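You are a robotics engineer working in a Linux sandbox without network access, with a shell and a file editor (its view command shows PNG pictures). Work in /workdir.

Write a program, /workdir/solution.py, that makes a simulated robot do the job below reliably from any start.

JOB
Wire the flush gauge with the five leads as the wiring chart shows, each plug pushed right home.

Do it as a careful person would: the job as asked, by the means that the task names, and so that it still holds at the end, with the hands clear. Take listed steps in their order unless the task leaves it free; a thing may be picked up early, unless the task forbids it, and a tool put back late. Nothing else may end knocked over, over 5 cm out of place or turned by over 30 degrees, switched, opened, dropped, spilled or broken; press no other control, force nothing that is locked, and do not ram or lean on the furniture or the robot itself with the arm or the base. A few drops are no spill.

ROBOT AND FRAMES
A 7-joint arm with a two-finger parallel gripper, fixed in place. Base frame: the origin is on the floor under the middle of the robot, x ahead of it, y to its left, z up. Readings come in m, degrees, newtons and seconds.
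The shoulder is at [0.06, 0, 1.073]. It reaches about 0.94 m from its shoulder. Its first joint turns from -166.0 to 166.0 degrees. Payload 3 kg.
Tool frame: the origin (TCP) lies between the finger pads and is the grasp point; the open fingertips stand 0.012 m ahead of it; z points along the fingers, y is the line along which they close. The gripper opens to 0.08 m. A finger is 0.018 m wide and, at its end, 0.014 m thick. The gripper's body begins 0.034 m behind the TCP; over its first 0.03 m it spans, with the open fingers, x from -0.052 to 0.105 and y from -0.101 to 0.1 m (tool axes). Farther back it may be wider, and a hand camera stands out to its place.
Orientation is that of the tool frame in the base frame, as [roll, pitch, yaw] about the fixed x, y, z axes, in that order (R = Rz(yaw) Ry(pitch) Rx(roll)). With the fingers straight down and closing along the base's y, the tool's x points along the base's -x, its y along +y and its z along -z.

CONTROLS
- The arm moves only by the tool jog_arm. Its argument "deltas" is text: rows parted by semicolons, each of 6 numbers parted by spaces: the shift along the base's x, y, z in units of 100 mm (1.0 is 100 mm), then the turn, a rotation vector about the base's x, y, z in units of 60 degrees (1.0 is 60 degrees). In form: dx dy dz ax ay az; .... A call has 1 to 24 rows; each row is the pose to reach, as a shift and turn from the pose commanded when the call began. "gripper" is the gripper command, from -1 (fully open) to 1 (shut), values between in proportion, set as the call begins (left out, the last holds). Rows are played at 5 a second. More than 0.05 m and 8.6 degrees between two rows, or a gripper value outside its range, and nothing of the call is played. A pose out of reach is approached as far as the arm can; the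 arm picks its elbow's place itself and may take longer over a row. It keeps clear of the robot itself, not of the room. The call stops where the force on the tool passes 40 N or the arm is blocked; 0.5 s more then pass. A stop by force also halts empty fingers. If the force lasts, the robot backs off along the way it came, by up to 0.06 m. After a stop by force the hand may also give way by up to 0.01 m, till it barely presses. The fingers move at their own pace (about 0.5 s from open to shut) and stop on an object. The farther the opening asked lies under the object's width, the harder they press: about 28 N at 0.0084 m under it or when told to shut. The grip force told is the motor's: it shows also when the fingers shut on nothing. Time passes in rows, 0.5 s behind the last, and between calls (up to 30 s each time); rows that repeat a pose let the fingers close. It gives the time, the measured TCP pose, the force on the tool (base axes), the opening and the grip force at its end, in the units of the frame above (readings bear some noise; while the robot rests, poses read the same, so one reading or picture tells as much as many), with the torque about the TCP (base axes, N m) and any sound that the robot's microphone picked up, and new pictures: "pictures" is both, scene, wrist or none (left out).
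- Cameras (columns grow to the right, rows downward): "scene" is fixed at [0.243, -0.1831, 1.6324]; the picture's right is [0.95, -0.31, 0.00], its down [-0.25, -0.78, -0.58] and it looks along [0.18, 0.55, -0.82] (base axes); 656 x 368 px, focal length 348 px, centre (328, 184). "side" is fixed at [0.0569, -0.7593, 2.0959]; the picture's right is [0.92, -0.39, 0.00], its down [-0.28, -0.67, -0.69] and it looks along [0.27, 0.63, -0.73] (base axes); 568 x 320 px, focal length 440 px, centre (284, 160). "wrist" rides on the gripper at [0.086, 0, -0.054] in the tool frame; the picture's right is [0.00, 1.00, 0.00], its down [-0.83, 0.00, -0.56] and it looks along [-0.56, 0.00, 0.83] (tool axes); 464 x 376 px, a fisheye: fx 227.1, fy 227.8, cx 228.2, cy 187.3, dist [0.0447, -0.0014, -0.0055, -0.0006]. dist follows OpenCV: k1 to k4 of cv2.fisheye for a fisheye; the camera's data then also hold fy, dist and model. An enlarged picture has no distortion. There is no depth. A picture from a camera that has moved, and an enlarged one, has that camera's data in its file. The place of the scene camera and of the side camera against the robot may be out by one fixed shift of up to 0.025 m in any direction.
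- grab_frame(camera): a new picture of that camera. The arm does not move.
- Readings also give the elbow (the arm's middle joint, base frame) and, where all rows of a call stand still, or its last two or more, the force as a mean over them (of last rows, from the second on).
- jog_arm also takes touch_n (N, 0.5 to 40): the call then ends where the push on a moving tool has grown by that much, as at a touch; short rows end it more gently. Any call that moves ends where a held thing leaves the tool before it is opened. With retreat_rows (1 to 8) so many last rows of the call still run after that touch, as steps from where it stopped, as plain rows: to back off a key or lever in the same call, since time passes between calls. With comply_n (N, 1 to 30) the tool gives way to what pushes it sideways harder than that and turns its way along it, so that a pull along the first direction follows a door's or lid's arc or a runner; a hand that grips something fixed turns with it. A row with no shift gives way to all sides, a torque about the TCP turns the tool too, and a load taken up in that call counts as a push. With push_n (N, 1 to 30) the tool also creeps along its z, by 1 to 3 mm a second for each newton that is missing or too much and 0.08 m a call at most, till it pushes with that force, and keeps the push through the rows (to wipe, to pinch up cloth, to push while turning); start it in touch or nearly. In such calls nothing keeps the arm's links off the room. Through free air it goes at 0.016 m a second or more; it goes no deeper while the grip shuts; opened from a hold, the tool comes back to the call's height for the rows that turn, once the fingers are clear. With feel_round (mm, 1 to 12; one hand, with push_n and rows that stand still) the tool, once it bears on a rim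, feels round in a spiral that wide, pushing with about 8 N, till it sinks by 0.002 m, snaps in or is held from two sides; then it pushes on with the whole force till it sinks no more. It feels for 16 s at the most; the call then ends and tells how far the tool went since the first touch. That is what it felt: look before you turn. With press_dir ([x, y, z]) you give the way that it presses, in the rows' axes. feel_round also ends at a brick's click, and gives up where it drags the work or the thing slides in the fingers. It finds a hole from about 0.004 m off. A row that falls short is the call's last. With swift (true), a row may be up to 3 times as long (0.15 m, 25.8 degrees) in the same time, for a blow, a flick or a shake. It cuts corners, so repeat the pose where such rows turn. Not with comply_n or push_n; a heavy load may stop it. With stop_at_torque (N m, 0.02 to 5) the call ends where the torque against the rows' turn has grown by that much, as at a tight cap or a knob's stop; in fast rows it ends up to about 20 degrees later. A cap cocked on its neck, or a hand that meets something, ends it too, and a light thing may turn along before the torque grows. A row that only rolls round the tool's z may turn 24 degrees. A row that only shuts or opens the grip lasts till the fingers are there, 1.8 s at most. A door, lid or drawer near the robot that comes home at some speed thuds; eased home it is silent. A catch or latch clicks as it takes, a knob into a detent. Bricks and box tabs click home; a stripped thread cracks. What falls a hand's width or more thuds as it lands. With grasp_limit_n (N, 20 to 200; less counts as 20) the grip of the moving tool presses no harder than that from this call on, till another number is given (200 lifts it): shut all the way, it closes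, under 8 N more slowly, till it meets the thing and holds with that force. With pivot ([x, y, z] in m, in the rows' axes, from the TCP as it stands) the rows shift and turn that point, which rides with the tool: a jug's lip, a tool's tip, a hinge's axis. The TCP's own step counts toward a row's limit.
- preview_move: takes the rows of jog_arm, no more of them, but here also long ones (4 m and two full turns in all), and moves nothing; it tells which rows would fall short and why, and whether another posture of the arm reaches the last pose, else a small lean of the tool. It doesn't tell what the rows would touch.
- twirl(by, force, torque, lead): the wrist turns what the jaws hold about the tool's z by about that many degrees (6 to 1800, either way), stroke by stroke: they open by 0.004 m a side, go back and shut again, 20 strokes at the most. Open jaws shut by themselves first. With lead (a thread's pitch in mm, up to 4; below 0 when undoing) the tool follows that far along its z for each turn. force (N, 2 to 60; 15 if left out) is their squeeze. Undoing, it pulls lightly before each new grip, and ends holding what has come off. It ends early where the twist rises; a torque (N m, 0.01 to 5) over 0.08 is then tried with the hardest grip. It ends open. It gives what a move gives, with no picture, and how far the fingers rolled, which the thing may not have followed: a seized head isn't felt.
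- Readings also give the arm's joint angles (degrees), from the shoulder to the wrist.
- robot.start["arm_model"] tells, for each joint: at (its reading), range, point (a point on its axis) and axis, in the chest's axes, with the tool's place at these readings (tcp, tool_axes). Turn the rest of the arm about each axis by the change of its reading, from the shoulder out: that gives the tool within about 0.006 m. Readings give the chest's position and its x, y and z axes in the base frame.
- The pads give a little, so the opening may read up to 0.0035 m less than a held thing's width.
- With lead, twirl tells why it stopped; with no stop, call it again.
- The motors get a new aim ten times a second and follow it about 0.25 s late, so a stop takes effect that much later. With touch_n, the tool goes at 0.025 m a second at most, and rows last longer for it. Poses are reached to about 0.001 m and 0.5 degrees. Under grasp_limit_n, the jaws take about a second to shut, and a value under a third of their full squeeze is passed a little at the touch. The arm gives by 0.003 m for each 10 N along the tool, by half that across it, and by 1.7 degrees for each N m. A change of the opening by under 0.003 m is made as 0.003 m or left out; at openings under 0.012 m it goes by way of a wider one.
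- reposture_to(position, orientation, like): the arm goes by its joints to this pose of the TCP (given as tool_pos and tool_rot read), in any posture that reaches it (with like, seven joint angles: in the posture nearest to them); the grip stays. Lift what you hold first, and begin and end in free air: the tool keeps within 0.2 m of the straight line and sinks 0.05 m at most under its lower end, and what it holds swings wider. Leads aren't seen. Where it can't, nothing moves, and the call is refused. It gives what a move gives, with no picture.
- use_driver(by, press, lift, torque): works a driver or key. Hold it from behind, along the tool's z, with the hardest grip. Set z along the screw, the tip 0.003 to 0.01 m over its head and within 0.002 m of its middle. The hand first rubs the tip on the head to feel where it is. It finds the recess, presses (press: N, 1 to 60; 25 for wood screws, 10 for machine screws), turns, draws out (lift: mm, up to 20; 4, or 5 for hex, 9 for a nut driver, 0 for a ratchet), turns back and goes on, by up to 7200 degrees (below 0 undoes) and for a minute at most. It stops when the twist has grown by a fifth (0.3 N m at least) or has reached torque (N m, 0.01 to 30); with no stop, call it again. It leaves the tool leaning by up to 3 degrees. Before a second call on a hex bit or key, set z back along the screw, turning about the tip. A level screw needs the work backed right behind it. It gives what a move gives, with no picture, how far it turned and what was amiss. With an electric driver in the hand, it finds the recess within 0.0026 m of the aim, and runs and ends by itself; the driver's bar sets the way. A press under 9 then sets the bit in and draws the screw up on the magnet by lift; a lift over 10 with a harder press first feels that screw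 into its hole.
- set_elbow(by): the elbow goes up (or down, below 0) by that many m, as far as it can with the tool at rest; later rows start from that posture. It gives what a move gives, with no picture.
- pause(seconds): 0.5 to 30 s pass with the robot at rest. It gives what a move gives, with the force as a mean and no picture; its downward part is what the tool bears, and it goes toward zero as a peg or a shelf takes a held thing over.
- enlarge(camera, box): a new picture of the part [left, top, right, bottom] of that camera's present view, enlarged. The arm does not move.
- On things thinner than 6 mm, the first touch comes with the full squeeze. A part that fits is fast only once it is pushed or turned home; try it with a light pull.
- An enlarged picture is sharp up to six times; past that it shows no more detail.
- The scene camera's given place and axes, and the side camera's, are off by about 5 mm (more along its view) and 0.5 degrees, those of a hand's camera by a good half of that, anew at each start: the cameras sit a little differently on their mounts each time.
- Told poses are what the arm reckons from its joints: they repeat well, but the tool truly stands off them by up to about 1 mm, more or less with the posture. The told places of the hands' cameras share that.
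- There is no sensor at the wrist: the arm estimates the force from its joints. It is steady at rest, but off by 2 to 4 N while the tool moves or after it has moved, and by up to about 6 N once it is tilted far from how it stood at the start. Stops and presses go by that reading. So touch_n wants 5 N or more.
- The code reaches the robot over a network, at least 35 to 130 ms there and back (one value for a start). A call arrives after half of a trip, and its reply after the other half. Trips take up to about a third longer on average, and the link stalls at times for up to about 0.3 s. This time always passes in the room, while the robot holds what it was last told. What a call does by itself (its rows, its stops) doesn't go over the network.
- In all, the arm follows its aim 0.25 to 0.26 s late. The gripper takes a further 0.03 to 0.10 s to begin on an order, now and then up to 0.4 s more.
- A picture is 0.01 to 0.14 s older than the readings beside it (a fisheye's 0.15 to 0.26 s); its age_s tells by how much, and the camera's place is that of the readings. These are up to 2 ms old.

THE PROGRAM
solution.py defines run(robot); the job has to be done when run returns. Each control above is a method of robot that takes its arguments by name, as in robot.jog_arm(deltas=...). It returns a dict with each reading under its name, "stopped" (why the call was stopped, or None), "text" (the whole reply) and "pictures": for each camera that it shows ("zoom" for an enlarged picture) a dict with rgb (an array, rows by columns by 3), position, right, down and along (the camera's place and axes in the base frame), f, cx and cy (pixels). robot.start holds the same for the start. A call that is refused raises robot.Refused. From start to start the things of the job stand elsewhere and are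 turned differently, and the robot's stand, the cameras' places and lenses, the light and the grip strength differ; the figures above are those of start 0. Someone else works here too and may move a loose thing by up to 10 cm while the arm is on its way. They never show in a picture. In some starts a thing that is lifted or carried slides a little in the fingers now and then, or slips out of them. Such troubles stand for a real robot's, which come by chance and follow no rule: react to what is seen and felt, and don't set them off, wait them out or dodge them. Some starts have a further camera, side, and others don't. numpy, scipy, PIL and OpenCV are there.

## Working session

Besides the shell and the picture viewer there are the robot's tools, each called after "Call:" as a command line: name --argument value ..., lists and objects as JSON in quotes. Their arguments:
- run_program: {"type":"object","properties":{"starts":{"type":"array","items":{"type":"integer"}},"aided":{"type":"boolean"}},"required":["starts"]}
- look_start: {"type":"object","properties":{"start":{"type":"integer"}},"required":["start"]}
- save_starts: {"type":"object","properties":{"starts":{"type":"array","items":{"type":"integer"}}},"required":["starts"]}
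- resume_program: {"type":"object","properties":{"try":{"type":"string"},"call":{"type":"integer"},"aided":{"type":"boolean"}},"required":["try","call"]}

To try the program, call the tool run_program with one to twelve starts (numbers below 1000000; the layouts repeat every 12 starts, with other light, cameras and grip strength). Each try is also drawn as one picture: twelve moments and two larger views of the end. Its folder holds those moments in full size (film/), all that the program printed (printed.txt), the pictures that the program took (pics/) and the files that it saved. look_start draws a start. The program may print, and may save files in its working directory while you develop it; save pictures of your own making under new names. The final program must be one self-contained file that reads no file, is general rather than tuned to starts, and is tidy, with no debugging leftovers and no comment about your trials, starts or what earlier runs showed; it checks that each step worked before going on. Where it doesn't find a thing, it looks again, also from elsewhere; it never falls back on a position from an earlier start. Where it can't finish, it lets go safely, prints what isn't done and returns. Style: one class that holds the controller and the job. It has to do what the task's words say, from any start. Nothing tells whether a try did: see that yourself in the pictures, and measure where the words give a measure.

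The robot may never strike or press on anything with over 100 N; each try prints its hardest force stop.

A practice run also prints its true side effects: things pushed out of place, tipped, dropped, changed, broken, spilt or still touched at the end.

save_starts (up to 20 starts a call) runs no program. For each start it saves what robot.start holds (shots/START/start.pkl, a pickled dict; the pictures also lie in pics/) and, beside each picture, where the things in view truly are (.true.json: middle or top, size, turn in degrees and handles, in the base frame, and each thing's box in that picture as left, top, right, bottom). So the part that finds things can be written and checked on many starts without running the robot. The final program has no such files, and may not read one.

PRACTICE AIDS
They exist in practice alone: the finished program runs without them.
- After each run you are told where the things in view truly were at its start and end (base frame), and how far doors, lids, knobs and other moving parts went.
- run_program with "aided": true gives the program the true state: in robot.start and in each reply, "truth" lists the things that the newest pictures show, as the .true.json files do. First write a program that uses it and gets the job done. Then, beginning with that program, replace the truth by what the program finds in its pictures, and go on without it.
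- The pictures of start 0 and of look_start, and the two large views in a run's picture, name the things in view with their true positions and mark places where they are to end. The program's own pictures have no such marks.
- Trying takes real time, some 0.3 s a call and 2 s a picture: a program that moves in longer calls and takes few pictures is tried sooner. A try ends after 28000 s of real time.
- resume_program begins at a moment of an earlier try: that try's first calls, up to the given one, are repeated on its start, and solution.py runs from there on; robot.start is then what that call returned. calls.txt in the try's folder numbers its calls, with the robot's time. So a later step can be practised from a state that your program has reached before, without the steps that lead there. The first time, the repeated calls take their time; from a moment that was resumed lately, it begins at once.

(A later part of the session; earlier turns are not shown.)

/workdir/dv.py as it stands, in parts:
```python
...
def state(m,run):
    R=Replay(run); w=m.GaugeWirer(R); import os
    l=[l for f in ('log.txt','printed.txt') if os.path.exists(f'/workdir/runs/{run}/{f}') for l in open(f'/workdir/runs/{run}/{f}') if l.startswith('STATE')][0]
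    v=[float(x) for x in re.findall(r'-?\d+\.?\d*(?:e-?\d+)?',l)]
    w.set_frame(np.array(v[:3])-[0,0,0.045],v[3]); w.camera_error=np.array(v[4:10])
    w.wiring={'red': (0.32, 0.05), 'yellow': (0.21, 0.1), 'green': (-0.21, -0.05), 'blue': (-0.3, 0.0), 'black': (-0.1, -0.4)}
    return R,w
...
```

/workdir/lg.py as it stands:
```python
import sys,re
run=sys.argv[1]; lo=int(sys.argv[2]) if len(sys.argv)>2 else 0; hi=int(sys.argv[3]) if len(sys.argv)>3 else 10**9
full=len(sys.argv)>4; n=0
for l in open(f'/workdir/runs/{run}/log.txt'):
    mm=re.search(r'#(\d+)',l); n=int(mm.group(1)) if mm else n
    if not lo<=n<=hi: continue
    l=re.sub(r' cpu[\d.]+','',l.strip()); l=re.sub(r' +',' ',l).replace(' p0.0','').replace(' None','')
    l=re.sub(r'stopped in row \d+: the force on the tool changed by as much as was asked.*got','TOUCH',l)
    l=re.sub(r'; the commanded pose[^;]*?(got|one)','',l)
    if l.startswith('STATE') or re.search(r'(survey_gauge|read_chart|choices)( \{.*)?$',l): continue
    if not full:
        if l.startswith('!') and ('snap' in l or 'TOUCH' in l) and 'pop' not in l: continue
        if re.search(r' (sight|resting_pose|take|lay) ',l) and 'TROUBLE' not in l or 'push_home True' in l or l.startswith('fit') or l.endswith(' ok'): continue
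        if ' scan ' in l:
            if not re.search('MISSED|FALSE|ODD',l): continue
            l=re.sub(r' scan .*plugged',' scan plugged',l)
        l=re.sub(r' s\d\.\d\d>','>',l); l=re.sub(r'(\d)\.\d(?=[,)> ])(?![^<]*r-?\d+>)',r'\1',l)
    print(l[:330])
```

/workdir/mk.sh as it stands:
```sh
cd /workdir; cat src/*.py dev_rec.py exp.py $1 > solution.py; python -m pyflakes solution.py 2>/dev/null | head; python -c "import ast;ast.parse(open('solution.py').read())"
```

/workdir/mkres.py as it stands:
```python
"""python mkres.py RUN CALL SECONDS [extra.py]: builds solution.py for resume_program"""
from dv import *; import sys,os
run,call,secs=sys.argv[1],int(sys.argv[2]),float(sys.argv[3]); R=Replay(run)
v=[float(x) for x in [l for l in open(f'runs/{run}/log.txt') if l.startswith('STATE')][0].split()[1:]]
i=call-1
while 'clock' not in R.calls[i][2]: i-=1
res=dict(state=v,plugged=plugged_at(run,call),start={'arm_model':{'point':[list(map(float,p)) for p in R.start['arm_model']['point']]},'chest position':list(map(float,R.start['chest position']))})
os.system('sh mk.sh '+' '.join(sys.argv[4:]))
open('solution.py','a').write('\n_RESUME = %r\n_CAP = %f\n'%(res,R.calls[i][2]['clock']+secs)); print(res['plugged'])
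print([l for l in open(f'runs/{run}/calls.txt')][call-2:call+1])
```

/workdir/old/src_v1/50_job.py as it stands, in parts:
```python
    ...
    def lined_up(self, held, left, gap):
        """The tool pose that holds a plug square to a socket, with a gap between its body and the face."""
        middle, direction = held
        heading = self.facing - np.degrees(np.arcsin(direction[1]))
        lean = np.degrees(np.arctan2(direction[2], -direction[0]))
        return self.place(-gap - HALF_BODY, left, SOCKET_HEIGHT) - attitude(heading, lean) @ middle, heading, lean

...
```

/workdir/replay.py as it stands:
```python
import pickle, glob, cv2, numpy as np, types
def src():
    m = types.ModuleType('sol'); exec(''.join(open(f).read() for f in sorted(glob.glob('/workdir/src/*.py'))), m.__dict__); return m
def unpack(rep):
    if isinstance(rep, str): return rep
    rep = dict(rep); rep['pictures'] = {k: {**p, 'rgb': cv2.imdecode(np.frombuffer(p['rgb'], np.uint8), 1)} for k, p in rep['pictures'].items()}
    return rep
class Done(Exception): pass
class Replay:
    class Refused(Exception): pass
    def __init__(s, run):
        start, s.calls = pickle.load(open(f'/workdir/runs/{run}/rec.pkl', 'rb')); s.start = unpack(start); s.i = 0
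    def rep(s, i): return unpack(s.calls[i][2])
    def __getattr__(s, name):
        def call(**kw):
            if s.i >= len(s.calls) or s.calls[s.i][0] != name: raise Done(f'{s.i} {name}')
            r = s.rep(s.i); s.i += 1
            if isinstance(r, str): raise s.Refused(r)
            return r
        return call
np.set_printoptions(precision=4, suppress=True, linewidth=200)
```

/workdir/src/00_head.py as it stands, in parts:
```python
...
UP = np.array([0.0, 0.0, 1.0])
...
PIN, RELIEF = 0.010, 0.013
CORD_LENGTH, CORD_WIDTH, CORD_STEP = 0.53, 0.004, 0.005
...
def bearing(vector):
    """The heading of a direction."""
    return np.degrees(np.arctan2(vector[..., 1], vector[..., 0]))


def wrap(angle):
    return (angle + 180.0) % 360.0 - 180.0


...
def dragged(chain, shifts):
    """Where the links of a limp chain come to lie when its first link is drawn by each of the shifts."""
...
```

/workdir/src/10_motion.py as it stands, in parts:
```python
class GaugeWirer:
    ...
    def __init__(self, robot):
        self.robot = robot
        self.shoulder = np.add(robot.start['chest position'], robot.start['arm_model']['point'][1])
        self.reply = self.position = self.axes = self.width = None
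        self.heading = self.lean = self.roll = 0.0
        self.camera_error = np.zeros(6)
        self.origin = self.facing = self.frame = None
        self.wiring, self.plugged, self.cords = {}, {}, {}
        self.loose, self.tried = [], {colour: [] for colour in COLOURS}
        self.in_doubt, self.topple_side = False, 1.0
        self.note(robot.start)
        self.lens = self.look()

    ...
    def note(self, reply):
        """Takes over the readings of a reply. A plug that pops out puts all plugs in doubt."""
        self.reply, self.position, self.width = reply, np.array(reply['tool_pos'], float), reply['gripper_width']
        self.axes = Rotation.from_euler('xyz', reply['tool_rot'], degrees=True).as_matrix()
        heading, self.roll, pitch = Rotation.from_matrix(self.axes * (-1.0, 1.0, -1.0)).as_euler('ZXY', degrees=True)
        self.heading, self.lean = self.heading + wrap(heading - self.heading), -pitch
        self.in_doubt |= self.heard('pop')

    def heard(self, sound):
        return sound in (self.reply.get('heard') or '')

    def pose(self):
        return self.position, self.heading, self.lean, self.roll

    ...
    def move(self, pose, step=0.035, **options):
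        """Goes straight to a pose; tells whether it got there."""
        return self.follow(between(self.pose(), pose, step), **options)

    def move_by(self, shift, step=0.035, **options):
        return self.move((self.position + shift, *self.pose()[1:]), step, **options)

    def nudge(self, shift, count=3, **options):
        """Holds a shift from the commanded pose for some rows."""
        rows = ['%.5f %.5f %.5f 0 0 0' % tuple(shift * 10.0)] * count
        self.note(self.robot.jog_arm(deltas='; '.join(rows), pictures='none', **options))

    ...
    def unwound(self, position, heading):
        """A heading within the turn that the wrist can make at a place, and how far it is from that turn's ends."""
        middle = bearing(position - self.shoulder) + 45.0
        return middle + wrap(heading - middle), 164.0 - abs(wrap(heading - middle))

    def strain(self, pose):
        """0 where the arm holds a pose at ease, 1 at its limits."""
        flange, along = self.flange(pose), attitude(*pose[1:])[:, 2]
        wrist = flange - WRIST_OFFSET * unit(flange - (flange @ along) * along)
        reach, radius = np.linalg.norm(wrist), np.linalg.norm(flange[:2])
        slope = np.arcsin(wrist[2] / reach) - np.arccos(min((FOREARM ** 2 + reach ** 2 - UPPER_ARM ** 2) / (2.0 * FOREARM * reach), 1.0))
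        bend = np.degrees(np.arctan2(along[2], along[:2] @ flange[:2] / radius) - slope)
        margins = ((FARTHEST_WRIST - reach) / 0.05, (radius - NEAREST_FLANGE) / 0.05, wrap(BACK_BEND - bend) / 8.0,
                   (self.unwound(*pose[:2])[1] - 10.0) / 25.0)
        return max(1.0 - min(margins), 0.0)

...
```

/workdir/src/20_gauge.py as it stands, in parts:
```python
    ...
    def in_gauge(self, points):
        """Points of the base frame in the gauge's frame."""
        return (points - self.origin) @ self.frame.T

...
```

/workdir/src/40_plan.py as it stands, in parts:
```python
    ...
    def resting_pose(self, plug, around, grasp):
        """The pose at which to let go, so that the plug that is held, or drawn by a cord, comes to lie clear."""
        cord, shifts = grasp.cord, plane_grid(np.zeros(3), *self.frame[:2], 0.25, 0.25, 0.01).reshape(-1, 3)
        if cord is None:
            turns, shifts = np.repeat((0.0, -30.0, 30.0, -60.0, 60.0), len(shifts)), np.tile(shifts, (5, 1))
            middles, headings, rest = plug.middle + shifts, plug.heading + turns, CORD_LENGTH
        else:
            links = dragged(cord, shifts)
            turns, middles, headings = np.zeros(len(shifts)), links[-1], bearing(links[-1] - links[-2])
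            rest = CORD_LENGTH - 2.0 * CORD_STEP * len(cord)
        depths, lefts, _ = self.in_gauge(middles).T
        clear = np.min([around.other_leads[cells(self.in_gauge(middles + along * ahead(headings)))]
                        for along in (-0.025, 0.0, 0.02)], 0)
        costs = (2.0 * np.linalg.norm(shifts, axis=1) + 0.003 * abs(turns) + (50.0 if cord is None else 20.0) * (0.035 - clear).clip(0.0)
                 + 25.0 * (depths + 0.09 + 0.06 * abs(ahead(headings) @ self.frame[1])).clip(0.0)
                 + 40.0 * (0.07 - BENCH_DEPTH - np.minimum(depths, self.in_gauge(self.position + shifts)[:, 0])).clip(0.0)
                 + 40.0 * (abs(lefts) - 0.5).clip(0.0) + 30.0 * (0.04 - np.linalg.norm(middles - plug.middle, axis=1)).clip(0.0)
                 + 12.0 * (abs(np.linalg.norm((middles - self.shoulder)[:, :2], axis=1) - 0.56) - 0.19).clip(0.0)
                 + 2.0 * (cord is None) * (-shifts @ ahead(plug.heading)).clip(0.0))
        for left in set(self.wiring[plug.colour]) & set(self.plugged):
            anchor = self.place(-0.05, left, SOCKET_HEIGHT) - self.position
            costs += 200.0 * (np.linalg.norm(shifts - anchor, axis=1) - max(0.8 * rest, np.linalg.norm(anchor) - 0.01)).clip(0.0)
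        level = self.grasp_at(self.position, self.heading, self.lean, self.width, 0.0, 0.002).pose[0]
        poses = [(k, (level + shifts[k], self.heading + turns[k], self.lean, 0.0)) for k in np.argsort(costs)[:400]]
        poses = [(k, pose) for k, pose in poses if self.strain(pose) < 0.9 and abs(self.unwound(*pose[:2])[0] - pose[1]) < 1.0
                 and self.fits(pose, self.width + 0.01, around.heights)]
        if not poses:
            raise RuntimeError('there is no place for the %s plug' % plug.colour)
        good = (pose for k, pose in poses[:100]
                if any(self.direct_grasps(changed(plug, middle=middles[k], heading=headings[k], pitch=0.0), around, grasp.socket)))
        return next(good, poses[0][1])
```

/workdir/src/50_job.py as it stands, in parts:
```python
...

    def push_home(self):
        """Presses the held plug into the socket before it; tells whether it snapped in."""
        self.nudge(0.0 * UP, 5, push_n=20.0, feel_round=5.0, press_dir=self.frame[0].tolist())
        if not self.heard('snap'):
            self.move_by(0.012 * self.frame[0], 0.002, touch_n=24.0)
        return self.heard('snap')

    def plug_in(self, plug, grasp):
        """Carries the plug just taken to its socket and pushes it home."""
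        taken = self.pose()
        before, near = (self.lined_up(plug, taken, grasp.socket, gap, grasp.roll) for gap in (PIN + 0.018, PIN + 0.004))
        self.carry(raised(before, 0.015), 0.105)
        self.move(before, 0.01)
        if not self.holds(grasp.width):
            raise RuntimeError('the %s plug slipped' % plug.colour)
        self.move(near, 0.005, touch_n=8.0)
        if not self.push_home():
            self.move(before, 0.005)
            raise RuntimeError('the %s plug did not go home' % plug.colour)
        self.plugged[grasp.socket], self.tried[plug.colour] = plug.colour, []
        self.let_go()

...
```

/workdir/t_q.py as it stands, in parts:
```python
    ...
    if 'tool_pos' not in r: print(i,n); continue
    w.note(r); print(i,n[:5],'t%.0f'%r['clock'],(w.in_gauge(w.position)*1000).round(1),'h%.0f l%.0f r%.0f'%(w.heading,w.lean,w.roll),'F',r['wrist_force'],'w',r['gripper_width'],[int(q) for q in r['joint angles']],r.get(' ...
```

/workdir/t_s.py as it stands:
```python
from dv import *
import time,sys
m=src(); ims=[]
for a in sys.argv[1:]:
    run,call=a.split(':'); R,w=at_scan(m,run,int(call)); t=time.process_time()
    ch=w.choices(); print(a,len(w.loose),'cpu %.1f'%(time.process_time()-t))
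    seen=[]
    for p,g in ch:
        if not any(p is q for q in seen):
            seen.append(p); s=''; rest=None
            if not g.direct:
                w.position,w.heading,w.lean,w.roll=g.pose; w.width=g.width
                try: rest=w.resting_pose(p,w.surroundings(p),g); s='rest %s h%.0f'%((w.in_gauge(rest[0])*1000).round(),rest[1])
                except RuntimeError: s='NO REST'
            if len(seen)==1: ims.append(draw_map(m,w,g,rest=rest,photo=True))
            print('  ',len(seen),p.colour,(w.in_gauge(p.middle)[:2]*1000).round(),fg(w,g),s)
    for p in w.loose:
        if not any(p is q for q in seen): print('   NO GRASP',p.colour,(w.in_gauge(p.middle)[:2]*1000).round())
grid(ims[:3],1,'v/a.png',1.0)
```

```bash
cd /workdir; python - <<'E'
p='src/10_motion.py'; s=open(p).read()
s=s.replace('''        """A heading within the turn that the wrist can make at a place, and how far it is from that turn's ends."""
        middle = bearing(position - self.shoulder) + 45.0
        return middle + wrap(heading - middle), 164.0 - abs(wrap(heading - middle))
''','''        """A heading within the turn that the wrist can make at a place, and how far it is from that turn's ends."""
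        middle = bearing(position - self.shoulder) + 45.0
        return middle + wrap(heading - middle), 180.0 - abs(wrap(heading - middle))
''')
s=s.replace("(self.unwound(*pose[:2])[1] - 10.0) / 25.0)","0.2 + self.unwound(*pose[:2])[1] / 50.0)")
open(p,'w').write(s)
p='src/40_plan.py'; s=open(p).read()
a=s.index("        if cord is None:\n            turns"); b=s.index("        depths, lefts, _ = self.in_gauge(middles).T")
s=s[:a]+'''        if cord is None:
            middles, headings, rest = plug.middle + shifts, np.full(len(shifts), plug.heading), CORD_LENGTH
        else:
            links = dragged(cord, shifts)
            middles, headings, rest = links[-1], bearing(links[-1] - links[-2]), CORD_LENGTH - 2.0 * CORD_STEP * len(cord)
'''+s[b:]
s=s.replace(" + 0.003 * abs(turns)","").replace("self.heading + turns[k]","self.heading")
s=s.replace('''if self.strain(pose) < 0.9 and abs(self.unwound(*pose[:2])[0] - pose[1]) < 1.0
                 and self.fits''','''if self.strain(pose) < 0.9 and abs(self.unwound(*pose[:2])[0] - pose[1]) < 1.0
                 and self.fits''')
open(p,'w').write(s)
E
python t_s.py 019_start0:434 019_start0:29; python mkres.py 019_start0 434 330
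```

```text
019_start0:434 4 cpu 3.4
   1 red [-310. -354.] <[-302. -175.   14.] h75 l-18 o19 cord 17> rest [-192.   75.   16.] h75
   2 green [-48. 100.] <[ -53. -162.   12.] h90 l0 o21 cord 25> rest [-133. -392.   14.] h90
   3 yellow [-235. -258.] <[-235. -255.   17.] h-90 l28 o23 ->0.1 r0> 
   4 black [-134. -471.] <[-126. -462.   17.] h-130 l28 o28 ->-0.4 r0> 
019_start0:29 10 cpu 7.0
   1 green [-103. -430.] <[-103. -433.   16.] h75 l13 o29 fetch> rest [-153. -503.   16.] h75
   2 blue [ -42. -434.] <[ -41. -443.   17.] h75 l26 o31 fetch> rest [-151. -503.   17.] h75
   3 black [-22. 258.] <[-24. 264.  16.] h90 l13 o37 fetch> rest [-154.  284.   16.] h90
   4 green [-17. 151.] <[-24. 154.  17.] h90 l0 o42 fetch> rest [-164.  184.   14.] h90
   5 red [-308. -339.] <[-301. -176.   14.] h75 l-18 o18 cord 15> rest [-211.   74.   16.] h75
   6 yellow [-226. -263.] <[-226. -260.   16.] h-90 l21 o23 ->0.1 r0> 
   7 red [-288.  254.] <[-288.  251.   16.] h90 l14 o23 ->0.05 r0> 
   8 blue [-106.  148.] <[-106.  145.   16.] h90 l14 o23 ->0.0 r0> 
   9 yellow [-232.  333.] <[-232.  330.   16.] h90 l14 o23 ->0.21 r0> 
   10 black [-130. -326.] <[-127. -314.   17.] h-105 l0 o28 ->-0.1 r0> 
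{-0.1: 'black', 0.0: 'blue', -0.21: 'green', -0.3: 'blue', 0.21: 'yellow', 0.05: 'red'}
['433 781.1 s jog_arm\n', '434 782.9 s jog_arm\n', '435 784.5 s jog_arm\n']
```

Call:
resume_program --try "019_start0" --call 434 --aided true

```text
start 0: the program ran to its end; ended at 1144 s after 194 calls; force stops 0; side effects: none; picture: runs/022_start0/film.png
truly, at the start (base frame, m): red lead middle [0.256, 0.347, 0.743]; red plug middle [0.265, 0.643, 0.747], turned -2.0 degrees; red plug middle [0.246, 0.052, 0.747], turned 178.0 degrees; yellow lead middle [0.323, 0.425, 0.743]; yellow plug middle [0.321, 0.721, 0.747], turned 1.0 degrees; yellow plug middle [0.327, 0.13, 0.747], turned -180.0 degrees; green lead middle [0.491, 0.25, 0.743]; green plug middle [0.536, 0.54, 0.747], turned -9.0 degrees; green plug middle [0.451, -0.038, 0.747], turned -179.0 degrees; blue lead middle [0.459, 0.246, 0.743]; blue plug middle [0.448, 0.538, 0.747], turned -3.0 degrees; blue plug middle [0.512, -0.042, 0.747], turned -176.0 degrees; black lead middle [0.489, 0.352, 0.743]; black plug middle [0.53, 0.645, 0.746], turned -7.0 degrees; black plug middle [0.423, 0.066, 0.746], turned 162.0 degrees
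truly, at the end (base frame, m): red lead middle [0.341, 0.476, 0.749]; red plug middle [0.537, 0.44, 0.785], turned -90.0 degrees; red plug middle [0.3, 0.29, 0.748], turned -166.0 degrees; yellow lead middle [0.371, 0.547, 0.748]; yellow plug middle [0.536, 0.6, 0.783], turned -90.0 degrees; yellow plug middle [0.456, 0.619, 0.749], turned -42.0 degrees; green lead middle [0.406, 0.224, 0.763]; green plug middle [0.536, 0.34, 0.785], turned -89.0 degrees; green plug middle [0.536, 0.179, 0.785], turned -88.0 degrees; blue lead middle [0.399, 0.235, 0.758]; blue plug middle [0.537, 0.39, 0.785], turned -90.0 degrees; blue plug middle [0.537, 0.09, 0.785], turned -90.0 degrees; black lead middle [0.425, 0.152, 0.764]; black plug middle [0.536, 0.291, 0.785], turned -91.0 degrees; black plug middle [0.536, -0.01, 0.786], turned 90.0 degrees; wiring chart middle [0.861, 0.437, 0.946], turned -86.0 degrees
Trying again: the yellow plug did not go home
Trying again: the green plug did not go home
Stopped: CAP
Not done: the red lead has 1 of its 2 plugs in.
Not done: the yellow lead has 1 of its 2 plugs in.
```

```bash
cd /workdir; python lg.py 022_start0 0 999 f | cut -c1-250
```

```text
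#1-14 t802 scan bla(-134,-471,-130) gre(-49,100,95) red(-310,-354,-95) yel(-235,-258,-90) plugged 6
#14 t802 CHOICE <G(-302,-175,14) h75 l-18 o19 cord17>
! #19 (-302.2,-175.0,14.5) h75 l-18 F[-0.8, 1.5, 2.4] w0.0189 TOUCH
#17-23 t819 take at (-302.2,-174.8,15.4) F[-1.2, 1.7, 1.2] w0.0027
#23-23 t819 resting_pose <P(-192.2,75.2,16.2) h75 l-18 r0>
#23-32 t832 lay at (-192.6,75.2,69.1) F[0.3, 0.5, -1.7] w0.0118
#32-45 t851 scan bla(-134,-471,-130) gre(-48,100,90) red(-252,-97,-115) yel(-234,-258,-90) plugged 6
#45 t851 CHOICE <G(-53,-162,12) h90 l0 o21 cord25>
#48-56 t867 take at (-52.9,-161.5,13.4) F[-1.3, 1.2, 0.9] w0.0027
#56-56 t867 resting_pose <P(-132.9,-391.5,14.0) h90 l-0 r0>
#56-61 t880 lay at (-132.6,-392.0,64.3) F[-0.8, 2.3, -0.9] w0.0116
#61-74 t899 scan bla(-134,-471,-130) gre(-106,-183,50) red(-252,-97,-115) yel(-234,-258,-90) plugged 6
#74 t899 CHOICE <G(-234,-258,17) h-90 l28 o23 ->0.1 r0>
! REFUSED reposture_to it found no way there; nothing moved
#74-75 t899 approach False
#75 t899 CHOICE <G(-234,-255,17) h-90 l28 o23 ->0.1 r0>
! REFUSED reposture_to it found no way there; nothing moved
#75-76 t899 approach False
#76 t899 CHOICE <G(-234,-258,16) h-90 l21 o23 ->0.1 r0>
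#79-81 t907 sight <yellow(-234.9,-256.0,7.4) h-89.9 s0.79> from <yellow(-234.0,-258.0,7.2) h-89.9 s0.95> TRUE yel(-234,-255,8) h-90 t90
#81-85 t914 take at (-235.1,-256.5,16.6) F[0.5, 1.4, 2.3] w0.0139
! #89 (-19.2,99.9,56.9) h1 l20 F[-2.9, 1.2, -1.4] w0.0139 stopped in row 5: it sank and bears again, or is held from two sides
! #90 (-18.9,100.3,56.8) h1 l20 F[-3.8, 0.5, -1.5] w0.0139 TOUCH
#89-91 t936 push_home False at (-18.9,100.3,56.8) F[-3.8, 0.5, -1.5] w0.0139
#85-92 plug_in TROUBLE the yellow plug did not go home | at (-43.0,99.2,54.6) w0.0139
#92-92 t937 resting_pose <P(-93.0,229.2,16.4) h0 l21 r0>
#92-101 t950 lay at (-93.2,229.1,68.8) F[0.1, 1.4, -1.3] w0.023
#92-101 t950 put_away
#101-114 t970 scan bla(-134,-471,-130) gre(-106,-183,50) red(-254,-101,-75) yel(-94,233,50) plugged 6
#114 t970 CHOICE <G(-108,-185,16) h50 l21 o23 ->-0.05 r0>
#117-119 t977 sight <green(-107.1,-181.9,7.4) h44.4 s0.56> from <green(-106.0,-183.0,7.2) h50.1 s0.92> TRUE gre(-108,-183,10) h50 t83
#119-123 t984 take at (-109.2,-183.8,16.5) F[-1.4, 1.1, 1.6] w0.0137
! #126 (-22.5,-50.2,54.8) h1 l19 F[-2.2, 1.9, -0.1] w0.0137 stopped in row 5: it sank and bears again, or is held from two sides
! #127 (-22.2,-50.1,54.9) h1 l18 F[-1.5, 2.6, -1.4] w0.0137 TOUCH
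#126-128 t1004 push_home False at (-22.2,-50.1,54.9) F[-1.5, 2.6, -1.4] w0.0137
#123-129 plug_in TROUBLE the green plug did not go home | at (-46.8,-50.4,53.6) w0.0137
#129-129 t1006 resting_pose <P(-86.8,-50.4,16.4) h0 l21 r0>
#129-134 t1015 lay at (-87.1,-50.3,66.6) F[-1.2, 2.1, -1.2] w0.0227
#129-134 t1015 put_away
#134-147 t1036 scan bla(-135,-471,-130) gre(-79,-49,15) red(-253,-102,-75) yel(-94,232,50) plugged 6
#147 t1036 CHOICE <G(-127,-462,17) h-130 l28 o28 ->-0.4 r0>
#150-152 t1045 sight <black(-134.2,-470.4,6.8) h-129.3 s0.80> from <black(-135.0,-471.0,7.2) h-129.9 s0.91> TRUE bla(-134,-470,6) h51 t90
#152-156 t1052 take at (-126.9,-460.7,17.0) F[-1.3, 0.3, 1.9] w0.0183
! #161 (-27.0,-399.9,56.4) h0 l27 F[-27.2, 3.2, 0.2] w0.0182 snap
#160-162 t1083 push_home True at (-27.0,-399.9,56.4) F[-27.2, 3.2, 0.2] w0.0182
#164-177 t1107 scan gre(-80,-49,15) red(-253,-102,-75) yel(-94,232,50) plugged 7
#177 t1107 CHOICE <G(-83,-50,16) h15 l21 o23 ->-0.05 r0>
#180-182 t1114 sight <green(-82.5,-48.8,7.4) h15.1 s0.64> from <green(-80.0,-49.0,7.2) h15.1 s0.95> TRUE gre(-84,-49,7) h15 t90
#182-186 t1121 take at (-85.7,-49.9,16.8) F[-0.3, 0.9, 0.9] w0.0136
! #189 (-18.7,-50.4,54.5) h2 l19 F[-2.4, 1.8, -0.6] w0.0139 stopped in row 5: it sank and bears again, or is held from two sides snap
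#189-190 t1138 push_home True at (-18.7,-50.4,54.5) F[-2.4, 1.8, -0.6] w0.0139
#1-192 work TROUBLE CAP | at (-18.9,-50.4,103.9) w0.023
```

View /workdir/runs/022_start0/film.png

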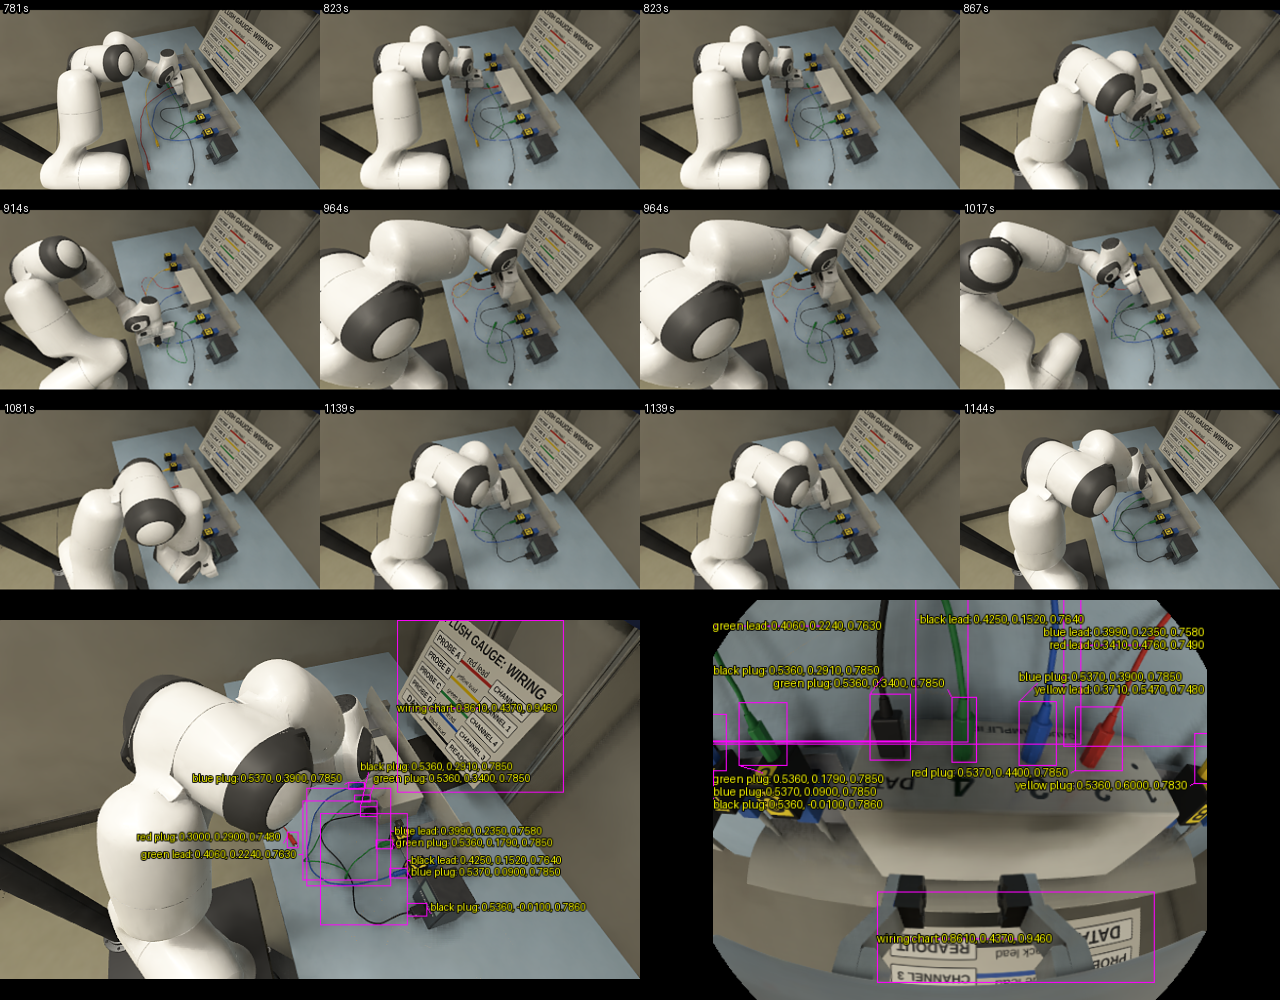

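```bash
cd /workdir; cat > t_ins.py <<'E'
from dv import *; import sys
m=src()
for run in sys.argv[1:]:
    R,w=state(m,run)
    for i,(n,k,r) in enumerate(R.calls):
        if 'feel_round' in k:
            p=R.calls[i-1][2]; w.note(p); a=w.in_gauge(w.position); l0=w.lean; h0=w.heading; w.note(r); b=w.in_gauge(w.position)
            ex=' '.join(l for l in r['text'].split('\n') if 'first touch' in l)
            ex=re.findall(r'-?\d+\.\d+',ex[ex.index('first touch'):] if 'first touch' in ex else '')[:3]
            s='%s #%d %5.0f l%.0f dt%.1f from %.1f d%s dl%.1f dh%.1f F%s T%s %s %s'%(run[-8:],i,a[1]*1000,l0,r['clock']-p['clock'],a[0]*1000,((b-a)*1000).round(1),w.lean-l0,w.heading-h0,r['wrist_force'],r['torque'],r.get('heard') or '-',(r['stopped'] or '')[18:30])
            if not r.get('heard'):
                r2=R.calls[i+1][2]; w.note(r2); s+=' || %s %s'%(((w.in_gauge(w.position)-a)*1000).round(1),r2.get('heard'))
            print(s)
E
python t_ins.py 019_start0 019_start1 019_start4 019_start9 022_start0
```

```text
9_start0 #81  -100 l14 dt4.5 from -32.4 d[12.7  0.3  0.5] dl-1.4 dh-0.0 F[-3.2, 0.6, -0.7] T[-0.14, -0.15, -0.05] snap it sank and 
9_start0 #138     1 l14 dt4.1 from -32.8 d[14.1 -0.3 -0.2] dl-1.6 dh0.0 F[-1.7, 1.1, -1.6] T[-0.23, 0.02, -0.1] snap it sank and 
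9_start0 #194  -210 l7 dt11.2 from -33.5 d[15.6 -0.8  1.6] dl-2.0 dh1.8 F[-2.2, 0.2, -1.0] T[-0.05, 0.02, -0.19] snap it sank and 
9_start0 #246  -299 l7 dt8.8 from -32.9 d[14.7 -0.3 -0.3] dl-2.8 dh-1.6 F[-0.8, 1.1, 0.6] T[0.02, -0.11, 0.06] snap it sank and 
9_start0 #298   210 l14 dt4.4 from -32.8 d[13.9  0.2  0. ] dl-0.9 dh0.0 F[-2.5, 1.2, 0.3] T[-0.12, -0.21, 0.0] snap it sank and 
9_start0 #431    50 l14 dt4.1 from -33.6 d[15.   0.5  0.3] dl-1.2 dh-0.4 F[-3.3, 0.4, -0.5] T[-0.01, -0.26, -0.14] snap it sank and 
9_start1 #84  -100 l7 dt9.2 from -39.8 d[10.4 -0.2  2.6] dl-3.6 dh0.2 F[-1.4, -0.8, -1.5] T[0.13, -0.29, -0.01] snap it sank and 
9_start1 #144  -299 l14 dt4.0 from -33.3 d[12.7 -0.3 -0.2] dl-1.0 dh-0.1 F[-3.0, 0.1, -1.1] T[-0.03, -0.25, 0.13] snap it sank and 
9_start1 #172    -1 l14 dt4.1 from -32.8 d[12.2  0.9  1. ] dl-1.7 dh-0.5 F[-0.7, -0.6, -3.1] T[0.19, -0.09, 0.25] snap it sank and 
9_start1 #200    49 l14 dt9.1 from -33.7 d[13.1  1.7  1.3] dl-1.0 dh-1.6 F[0.0, -0.2, -0.1] T[0.04, -0.02, 0.29] snap it sank and 
9_start1 #228   210 l14 dt3.8 from -32.4 d[11.6  1.3  0.6] dl-2.4 dh-0.2 F[-1.2, -0.3, -1.0] T[0.16, -0.23, 0.08] snap it sank and 
9_start1 #286   -50 l14 dt8.6 from -32.7 d[8.4 0.1 3.2] dl-2.7 dh-0.4 F[-0.9, 0.4, -1.8] T[0.15, -0.1, 0.1] - it sank and  || [12.1  0.4  2.8] snap
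9_start1 #369  -210 l14 dt4.0 from -33.3 d[13.4 -0.  -0.2] dl-1.2 dh0.1 F[-2.7, 0.7, -1.6] T[0.03, -0.4, 0.02] snap it sank and 
9_start1 #452   100 l8 dt4.1 from -33.9 d[13.8  1.8  2.6] dl-2.1 dh-0.1 F[-3.2, 0.2, -0.9] T[-0.07, -0.23, 0.2] snap it sank and 
9_start4 #81   100 l7 dt4.8 from -33.3 d[14.1  0.4  0.9] dl-0.8 dh0.1 F[-1.4, 0.6, 1.8] T[-0.24, 0.05, -0.02] snap it sank and 
9_start4 #134  -100 l14 dt17.6 from -33.4 d[9.1 0.2 2.1] dl-0.9 dh-0.4 F[-14.0, -0.8, 3.2] T[-0.15, -0.09, -0.02] -  || [13.8  0.4  1.1] snap
9_start4 #217  -300 l21 dt4.7 from -33.9 d[14.8  0.4  0.4] dl-1.3 dh-0.3 F[-2.5, 1.0, -0.4] T[-0.24, 0.03, -0.07] snap it sank and 
9_start4 #245    49 l21 dt4.1 from -30.0 d[13.9  0.9 -0.2] dl-2.0 dh0.2 F[-3.2, 0.3, 2.2] T[-0.25, -0.14, -0.1] snap it sank and 
9_start4 #273   319 l14 dt9.7 from -34.0 d[15.1  0.6  2.1] dl-2.6 dh1.1 F[-1.1, 2.1, 1.8] T[-0.22, 0.04, -0.06] snap it sank and 
9_start4 #301  -210 l0 dt4.3 from -40.4 d[14.5  0.6 -0.5] dl-1.2 dh0.1 F[-1.2, 2.4, 2.1] T[-0.32, 0.08, -0.16] snap it sank and 
9_start4 #330   210 l-0 dt4.1 from -40.6 d[14.3  0.5  0.3] dl-1.9 dh-0.5 F[-1.7, 2.8, 2.5] T[-0.44, -0.05, 0.1] snap it sank and 
9_start4 #412     0 l14 dt4.2 from -32.8 d[12.9 -0.   0.4] dl-1.1 dh0.2 F[-2.3, 2.6, 2.2] T[-0.23, -0.08, -0.17] snap it sank and 
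9_start4 #440   -50 l-0 dt4.3 from -40.3 d[13.5  0.8  0.5] dl-1.6 dh0.0 F[-1.7, 0.1, 2.0] T[-0.11, 0.02, -0.15] snap it sank and 
9_start9 #83  -210 l14 dt4.1 from -32.8 d[13.1 -0.8  0.2] dl-1.4 dh-0.0 F[-2.4, -1.1, -0.7] T[-0.1, -0.18, 0.06] snap it sank and 
9_start9 #139  -100 l14 dt4.3 from -32.0 d[11.2 -0.5  0.3] dl-2.8 dh0.1 F[-2.6, -0.1, 0.5] T[-0.1, -0.07, -0.09] snap it sank and 
9_start9 #194   -50 l14 dt4.7 from -33.2 d[15.2 -0.7  0.5] dl-1.5 dh0.3 F[-2.4, 1.0, 0.3] T[-0.25, -0.28, -0.06] snap it sank and 
9_start9 #249  -300 l7 dt9.6 from -33.2 d[ 9.7 -1.2  1.7] dl-0.9 dh1.7 F[-1.0, 0.3, -2.3] T[0.02, 0.08, -0.11] - it sank and  || [14.5 -1.   0.1] snap
9_start9 #278   210 l14 dt4.3 from -33.3 d[15.4 -1.   0.6] dl-1.5 dh0.2 F[-1.7, -0.4, -0.5] T[-0.1, -0.15, 0.09] snap it sank and 
9_start9 #306     0 l30 dt4.3 from -36.0 d[13.7 -0.8 -0.5] dl-2.1 dh0.0 F[-2.2, -0.1, 0.6] T[-0.14, -0.07, 0.12] snap it sank and 
9_start9 #334   320 l30 dt3.8 from -32.4 d[14.9 -1.2  0.5] dl-1.9 dh-0.2 F[-3.3, 0.2, -0.2] T[-0.2, -0.26, 0.11] snap it sank and 
2_start0 #89   100 l21 dt8.7 from -30.1 d[10.9 -0.1  2.3] dl-1.2 dh0.8 F[-2.9, 1.2, -1.4] T[-0.1, -0.25, -0.2] - it sank and  || [11.2  0.3  2.2] None
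2_start0 #126   -50 l21 dt11.7 from -33.0 d[10.5 -0.6  0.9] dl-2.6 dh1.0 F[-2.2, 1.9, -0.1] T[-0.26, -0.11, -0.15] - it sank and  || [10.8 -0.5  1. ] None
2_start0 #160  -400 l28 dt17.3 from -40.9 d[ 8.8 -1.2  2.7] dl-0.6 dh-0.2 F[-9.3, 0.3, 1.2] T[-0.14, 0.08, -0.19] -  || [13.9 -0.2  1.7] snap
2_start0 #189   -50 l21 dt10.4 from -33.1 d[14.4 -0.  -0.1] dl-2.0 dh1.5 F[-2.4, 1.8, -0.6] T[-0.1, -0.06, -0.31] snap it sank and 
```

```bash
cd /workdir; python - <<'E'
p='src/50_job.py'; s=open(p).read()
a=s.index("    def push_home("); b=s.index("    def plug_in(")
s=s[:a]+'''    def push_home(self, entered):
        """Pushes the held plug into the socket before it; tells whether it snapped in.

        At the pose given, half of the pin is in. A pin that is stopped short of it has met the rim and feels for the hole.
        """
        self.move(entered, 0.0015, touch_n=8.0)
        if self.reply['stopped'] and (entered[0] - self.position) @ self.frame[0] > 0.002:
            self.nudge(0.0 * UP, 5, push_n=20.0, feel_round=5.0, press_dir=self.frame[0].tolist())
        for force in (20.0, 26.0):
            if not self.heard('snap'):
                self.move_by(0.012 * self.frame[0], 0.001, touch_n=force)
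        return self.heard('snap')

'''+s[b:]
s=s.replace('''        before, near = (self.lined_up(plug, taken, grasp.socket, gap, grasp.roll) for gap in (PIN + 0.018, PIN + 0.004))''','''        before, entered = (self.lined_up(plug, taken, grasp.socket, gap, grasp.roll) for gap in (PIN + 0.018, PIN / 2))''')
s=s.replace('''        self.move(near, 0.005, touch_n=8.0)
        if not self.push_home():''','''        if not self.push_home(entered):''')
open(p,'w').write(s)
E
cat > t_ins.py <<'E'
from dv import *; import sys
m=src()
for run in sys.argv[1:]:
    R,w=state(m,run)
    for l in open(f'runs/{run}/log.txt'):
        g=re.match(r'#(\d+)-(\d+) .*push_home (\w+)',l)
        if not g: continue
        i,j=int(g.group(1)),int(g.group(2)); w.note(R.calls[i-1][2]); a=w.in_gauge(w.position); l0=w.lean
        s='%s #%d %4.0f l%.0f %s:'%(run[-7:],i,a[1]*1000,l0,g.group(3)[0])
        for n,k,r in R.calls[i:j]:
            w.note(r); d=(w.in_gauge(w.position)-a)*1000
            s+=' %s(%.1f,%.1f,%.1f)F%.0f%s%s'%('feel' if 'feel_round' in k else 't%.0f'%k.get('touch_n',0),d[0]-18,d[1],d[2],r['wrist_force'][0],'!' if r['stopped'] else '','*' if r.get('heard') else '')
        print(s)
E
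sed -i 's/^_CAP = .*/_CAP = 1500/' exp.py; sh mk.sh
```

```text
(no output)
```

Call:
run_program --starts '[0,2,7,10]' --aided true

```text
start 0: the program ran to its end; ended at 867 s after 492 calls; force stops 0; side effects: none; picture: runs/023_start0/film.png
truly, at the start (base frame, m): red lead middle [0.256, 0.347, 0.743]; red plug middle [0.265, 0.643, 0.747], turned -2.0 degrees; red plug middle [0.246, 0.052, 0.747], turned 178.0 degrees; yellow lead middle [0.323, 0.425, 0.743]; yellow plug middle [0.321, 0.721, 0.747], turned 1.0 degrees; yellow plug middle [0.327, 0.13, 0.747], turned -180.0 degrees; green lead middle [0.491, 0.25, 0.743]; green plug middle [0.536, 0.54, 0.747], turned -9.0 degrees; green plug middle [0.451, -0.038, 0.747], turned -179.0 degrees; blue lead middle [0.459, 0.246, 0.743]; blue plug middle [0.448, 0.538, 0.747], turned -3.0 degrees; blue plug middle [0.512, -0.042, 0.747], turned -176.0 degrees; black lead middle [0.489, 0.352, 0.743]; black plug middle [0.53, 0.645, 0.746], turned -7.0 degrees; black plug middle [0.423, 0.066, 0.746], turned 162.0 degrees
truly, at the end (base frame, m): red lead middle [0.459, 0.496, 0.767]; red plug middle [0.536, 0.71, 0.785], turned -89.0 degrees; red plug middle [0.536, 0.44, 0.785], turned -89.0 degrees; yellow lead middle [0.447, 0.456, 0.759]; yellow plug middle [0.536, 0.6, 0.785], turned -90.0 degrees; yellow plug middle [0.537, 0.49, 0.785], turned -90.0 degrees; green lead middle [0.474, 0.247, 0.751]; green plug middle [0.536, 0.489, 0.748], turned 9.0 degrees; green plug middle [0.537, 0.18, 0.785], turned -90.0 degrees; blue lead middle [0.473, 0.214, 0.757]; blue plug middle [0.537, 0.39, 0.785], turned -90.0 degrees; blue plug middle [0.537, 0.09, 0.785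], turned -90.0 degrees; black lead middle [0.473, 0.199, 0.769]; black plug middle [0.536, -0.009, 0.785], turned -91.0 degrees; black plug middle [0.536, 0.29, 0.785], turned -90.0 degrees
Stopped: no plug that is left can be found and taken
Not done: the green lead has 1 of its 2 plugs in.

start 2: the program ran to its end; ended at 996 s after 588 calls; force stops 0; side effects: none; picture: runs/023_start2/film.png
truly, at the start (base frame, m): red lead middle [0.318, 0.478, 0.743]; red plug middle [0.319, 0.774, 0.747], turned 0.0 degrees; red plug middle [0.317, 0.182, 0.747], turned 180.0 degrees; yellow lead middle [0.358, 0.279, 0.743]; yellow plug middle [0.358, 0.575, 0.747], turned 0.0 degrees; yellow plug middle [0.36, -0.017, 0.747], turned -180.0 degrees; green lead middle [0.467, 0.26, 0.743]; green plug middle [0.425, 0.552, 0.747], turned 8.0 degrees; green plug middle [0.511, -0.033, 0.747], turned -172.0 degrees; blue lead middle [0.558, 0.356, 0.743]; blue plug middle [0.574, 0.651, 0.747], turned -3.0 degrees; blue plug middle [0.543, 0.06, 0.748], turned 177.0 degrees; black lead middle [0.541, 0.183, 0.743]; black plug middle [0.499, 0.476, 0.746], turned 8.0 degrees; black plug middle [0.581, -0.109, 0.746], turned -172.0 degrees
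truly, at the end (base frame, m): red lead middle [0.493, 0.457, 0.76]; red plug middle [0.586, 0.66, 0.785], turned -89.0 degrees; red plug middle [0.587, 0.39, 0.785], turned -89.0 degrees; yellow lead middle [0.479, 0.413, 0.76]; yellow plug middle [0.586, 0.55, 0.784], turned -90.0 degrees; yellow plug middle [0.587, 0.44, 0.785], turned -90.0 degrees; green lead middle [0.45, 0.221, 0.757]; green plug middle [0.587, 0.291, 0.785], turned -91.0 degrees; green plug middle [0.587, 0.13, 0.785], turned -90.0 degrees; blue lead middle [0.451, 0.197, 0.754]; blue plug middle [0.587, 0.34, 0.785], turned -90.0 degrees; blue plug middle [0.586, 0.04, 0.785], turned -90.0 degrees; black lead middle [0.506, 0.156, 0.771]; black plug middle [0.586, -0.06, 0.785], turned -90.0 degrees; black plug middle [0.586, 0.24, 0.785], turned -90.0 degrees
Trying again: the fingers did not close on the black lead

start 7: the program ran to its end; ended at 1558 s after 858 calls; force stops 2, the hardest at 40 N; side effects: none; picture: runs/023_start7/film.png
truly, at the start (base frame, m): red lead middle [0.26, 0.288, 0.743]; red plug middle [0.253, 0.584, 0.747], turned 1.0 degrees; red plug middle [0.267, -0.008, 0.747], turned -179.0 degrees; yellow lead middle [0.399, 0.308, 0.743]; yellow plug middle [0.357, 0.601, 0.747], turned 8.0 degrees; yellow plug middle [0.443, 0.016, 0.747], turned -172.0 degrees; green lead middle [0.341, 0.219, 0.743]; green plug middle [0.385, 0.511, 0.748], turned -9.0 degrees; green plug middle [0.303, -0.075, 0.747], turned 173.0 degrees; blue lead middle [0.46, 0.111, 0.743]; blue plug middle [0.438, 0.406, 0.747], turned 4.0 degrees; blue plug middle [0.483, -0.184, 0.747], turned -176.0 degrees; black lead middle [0.499, 0.21, 0.743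]; black plug middle [0.474, 0.504, 0.746], turned 5.0 degrees; black plug middle [0.523, -0.085, 0.746], turned -175.0 degrees
truly, at the end (base frame, m): red lead middle [0.306, 0.201, 0.716]; red plug middle [0.191, 0.161, 0.52], turned 118.0 degrees; red plug middle [0.536, 0.29, 0.784], turned -90.0 degrees; yellow lead middle [0.439, 0.315, 0.77]; yellow plug middle [0.536, 0.45, 0.784], turned -90.0 degrees; yellow plug middle [0.537, 0.34, 0.785], turned -90.0 degrees; green lead middle [0.432, 0.179, 0.761]; green plug middle [0.537, 0.19, 0.785], turned -90.0 degrees; green plug middle [0.536, 0.031, 0.785], turned 92.0 degrees; blue lead middle [0.437, 0.125, 0.759]; blue plug middle [0.464, 0.164, 0.755], turned -157.0 degrees; blue plug middle [0.534, -0.059, 0.784], turned -91.0 degrees; black lead middle [0.424, 0.066, 0.758]; black plug middle [0.535, -0.155, 0.785], turned -102.0 degrees; black plug middle [0.5, 0.193, 0.748], turned -88.0 degrees; wiring chart middle [0.851, 0.269, 0.946], turned -92.0 degrees
Trying again: the yellow plug did not go home
Trying again: the yellow plug did not go home
Trying again: the black plug is no longer where it was
Trying again: the black plug did not go home
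Trying again: the black plug is no longer where it was
Trying again: the green plug is no longer where it was
Trying again: the blue plug did not go home
Stopped: CAP
Not done: the red lead has 1 of its 2 plugs in.
Not done: the blue lead has 1 of its 2 plugs in.
Not done: the black lead has 1 of its 2 plugs in.

start 10: the program ran to its end; ended at 1513 s after 891 calls; force stops 1, the hardest at 40 N; side effects: none; picture: runs/023_start10/film.png
truly, at the start (base frame, m): red lead middle [0.252, 0.394, 0.743]; red plug middle [0.258, 0.69, 0.747], turned -1.0 degrees; red plug middle [0.246, 0.099, 0.747], turned 179.0 degrees; yellow lead middle [0.452, 0.502, 0.748]; yellow plug middle [0.371, 0.781, 0.747], turned -177.0 degrees; yellow plug middle [0.525, 0.225, 0.747], turned -2.0 degrees; green lead middle [0.448, 0.197, 0.743]; green plug middle [0.48, 0.484, 0.747], turned -23.0 degrees; green plug middle [0.439, -0.098, 0.747], turned 175.0 degrees; blue lead middle [0.47, 0.34, 0.743]; blue plug middle [0.524, 0.629, 0.747], turned -6.0 degrees; blue plug middle [0.43, 0.049, 0.747], turned 178.0 degrees; black lead middle [0.532, 0.409, 0.743]; black plug middle [0.537, 0.704, 0.746], turned 1.0 degrees; black plug middle [0.525, 0.113, 0.746], turned 179.0 degrees
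truly, at the end (base frame, m): red lead middle [0.479, 0.435, 0.782]; red plug middle [0.536, 0.658, 0.785], turned -85.0 degrees; red plug middle [0.536, 0.389, 0.785], turned -88.0 degrees; yellow lead middle [0.469, 0.385, 0.781]; yellow plug middle [0.533, 0.549, 0.784], turned 94.0 degrees; yellow plug middle [0.536, 0.44, 0.785], turned 91.0 degrees; green lead middle [0.429, 0.148, 0.755]; green plug middle [0.534, 0.29, 0.785], turned 88.0 degrees; green plug middle [0.537, 0.13, 0.785], turned -90.0 degrees; blue lead middle [0.429, 0.184, 0.763]; blue plug middle [0.491, 0.281, 0.749], turned 114.0 degrees; blue plug middle [0.537, 0.04, 0.785], turned -90.0 degrees; black lead middle [0.476, 0.154, 0.778]; black plug middle [0.536, 0.24, 0.785], turned 90.0 degrees; black plug middle [0.536, -0.059, 0.785], turned -93.0 degrees
Trying again: the fingers did not close on the green lead
Trying again: something is in the way of the fingers
Trying again: something is in the way of the fingers
Trying again: something is in the way of the fingers
Trying again: the black plug is no longer where it was
Trying again: the fingers did not close on the black lead
Stopped: CAP
Not done: the blue lead has 1 of its 2 plugs in.
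```

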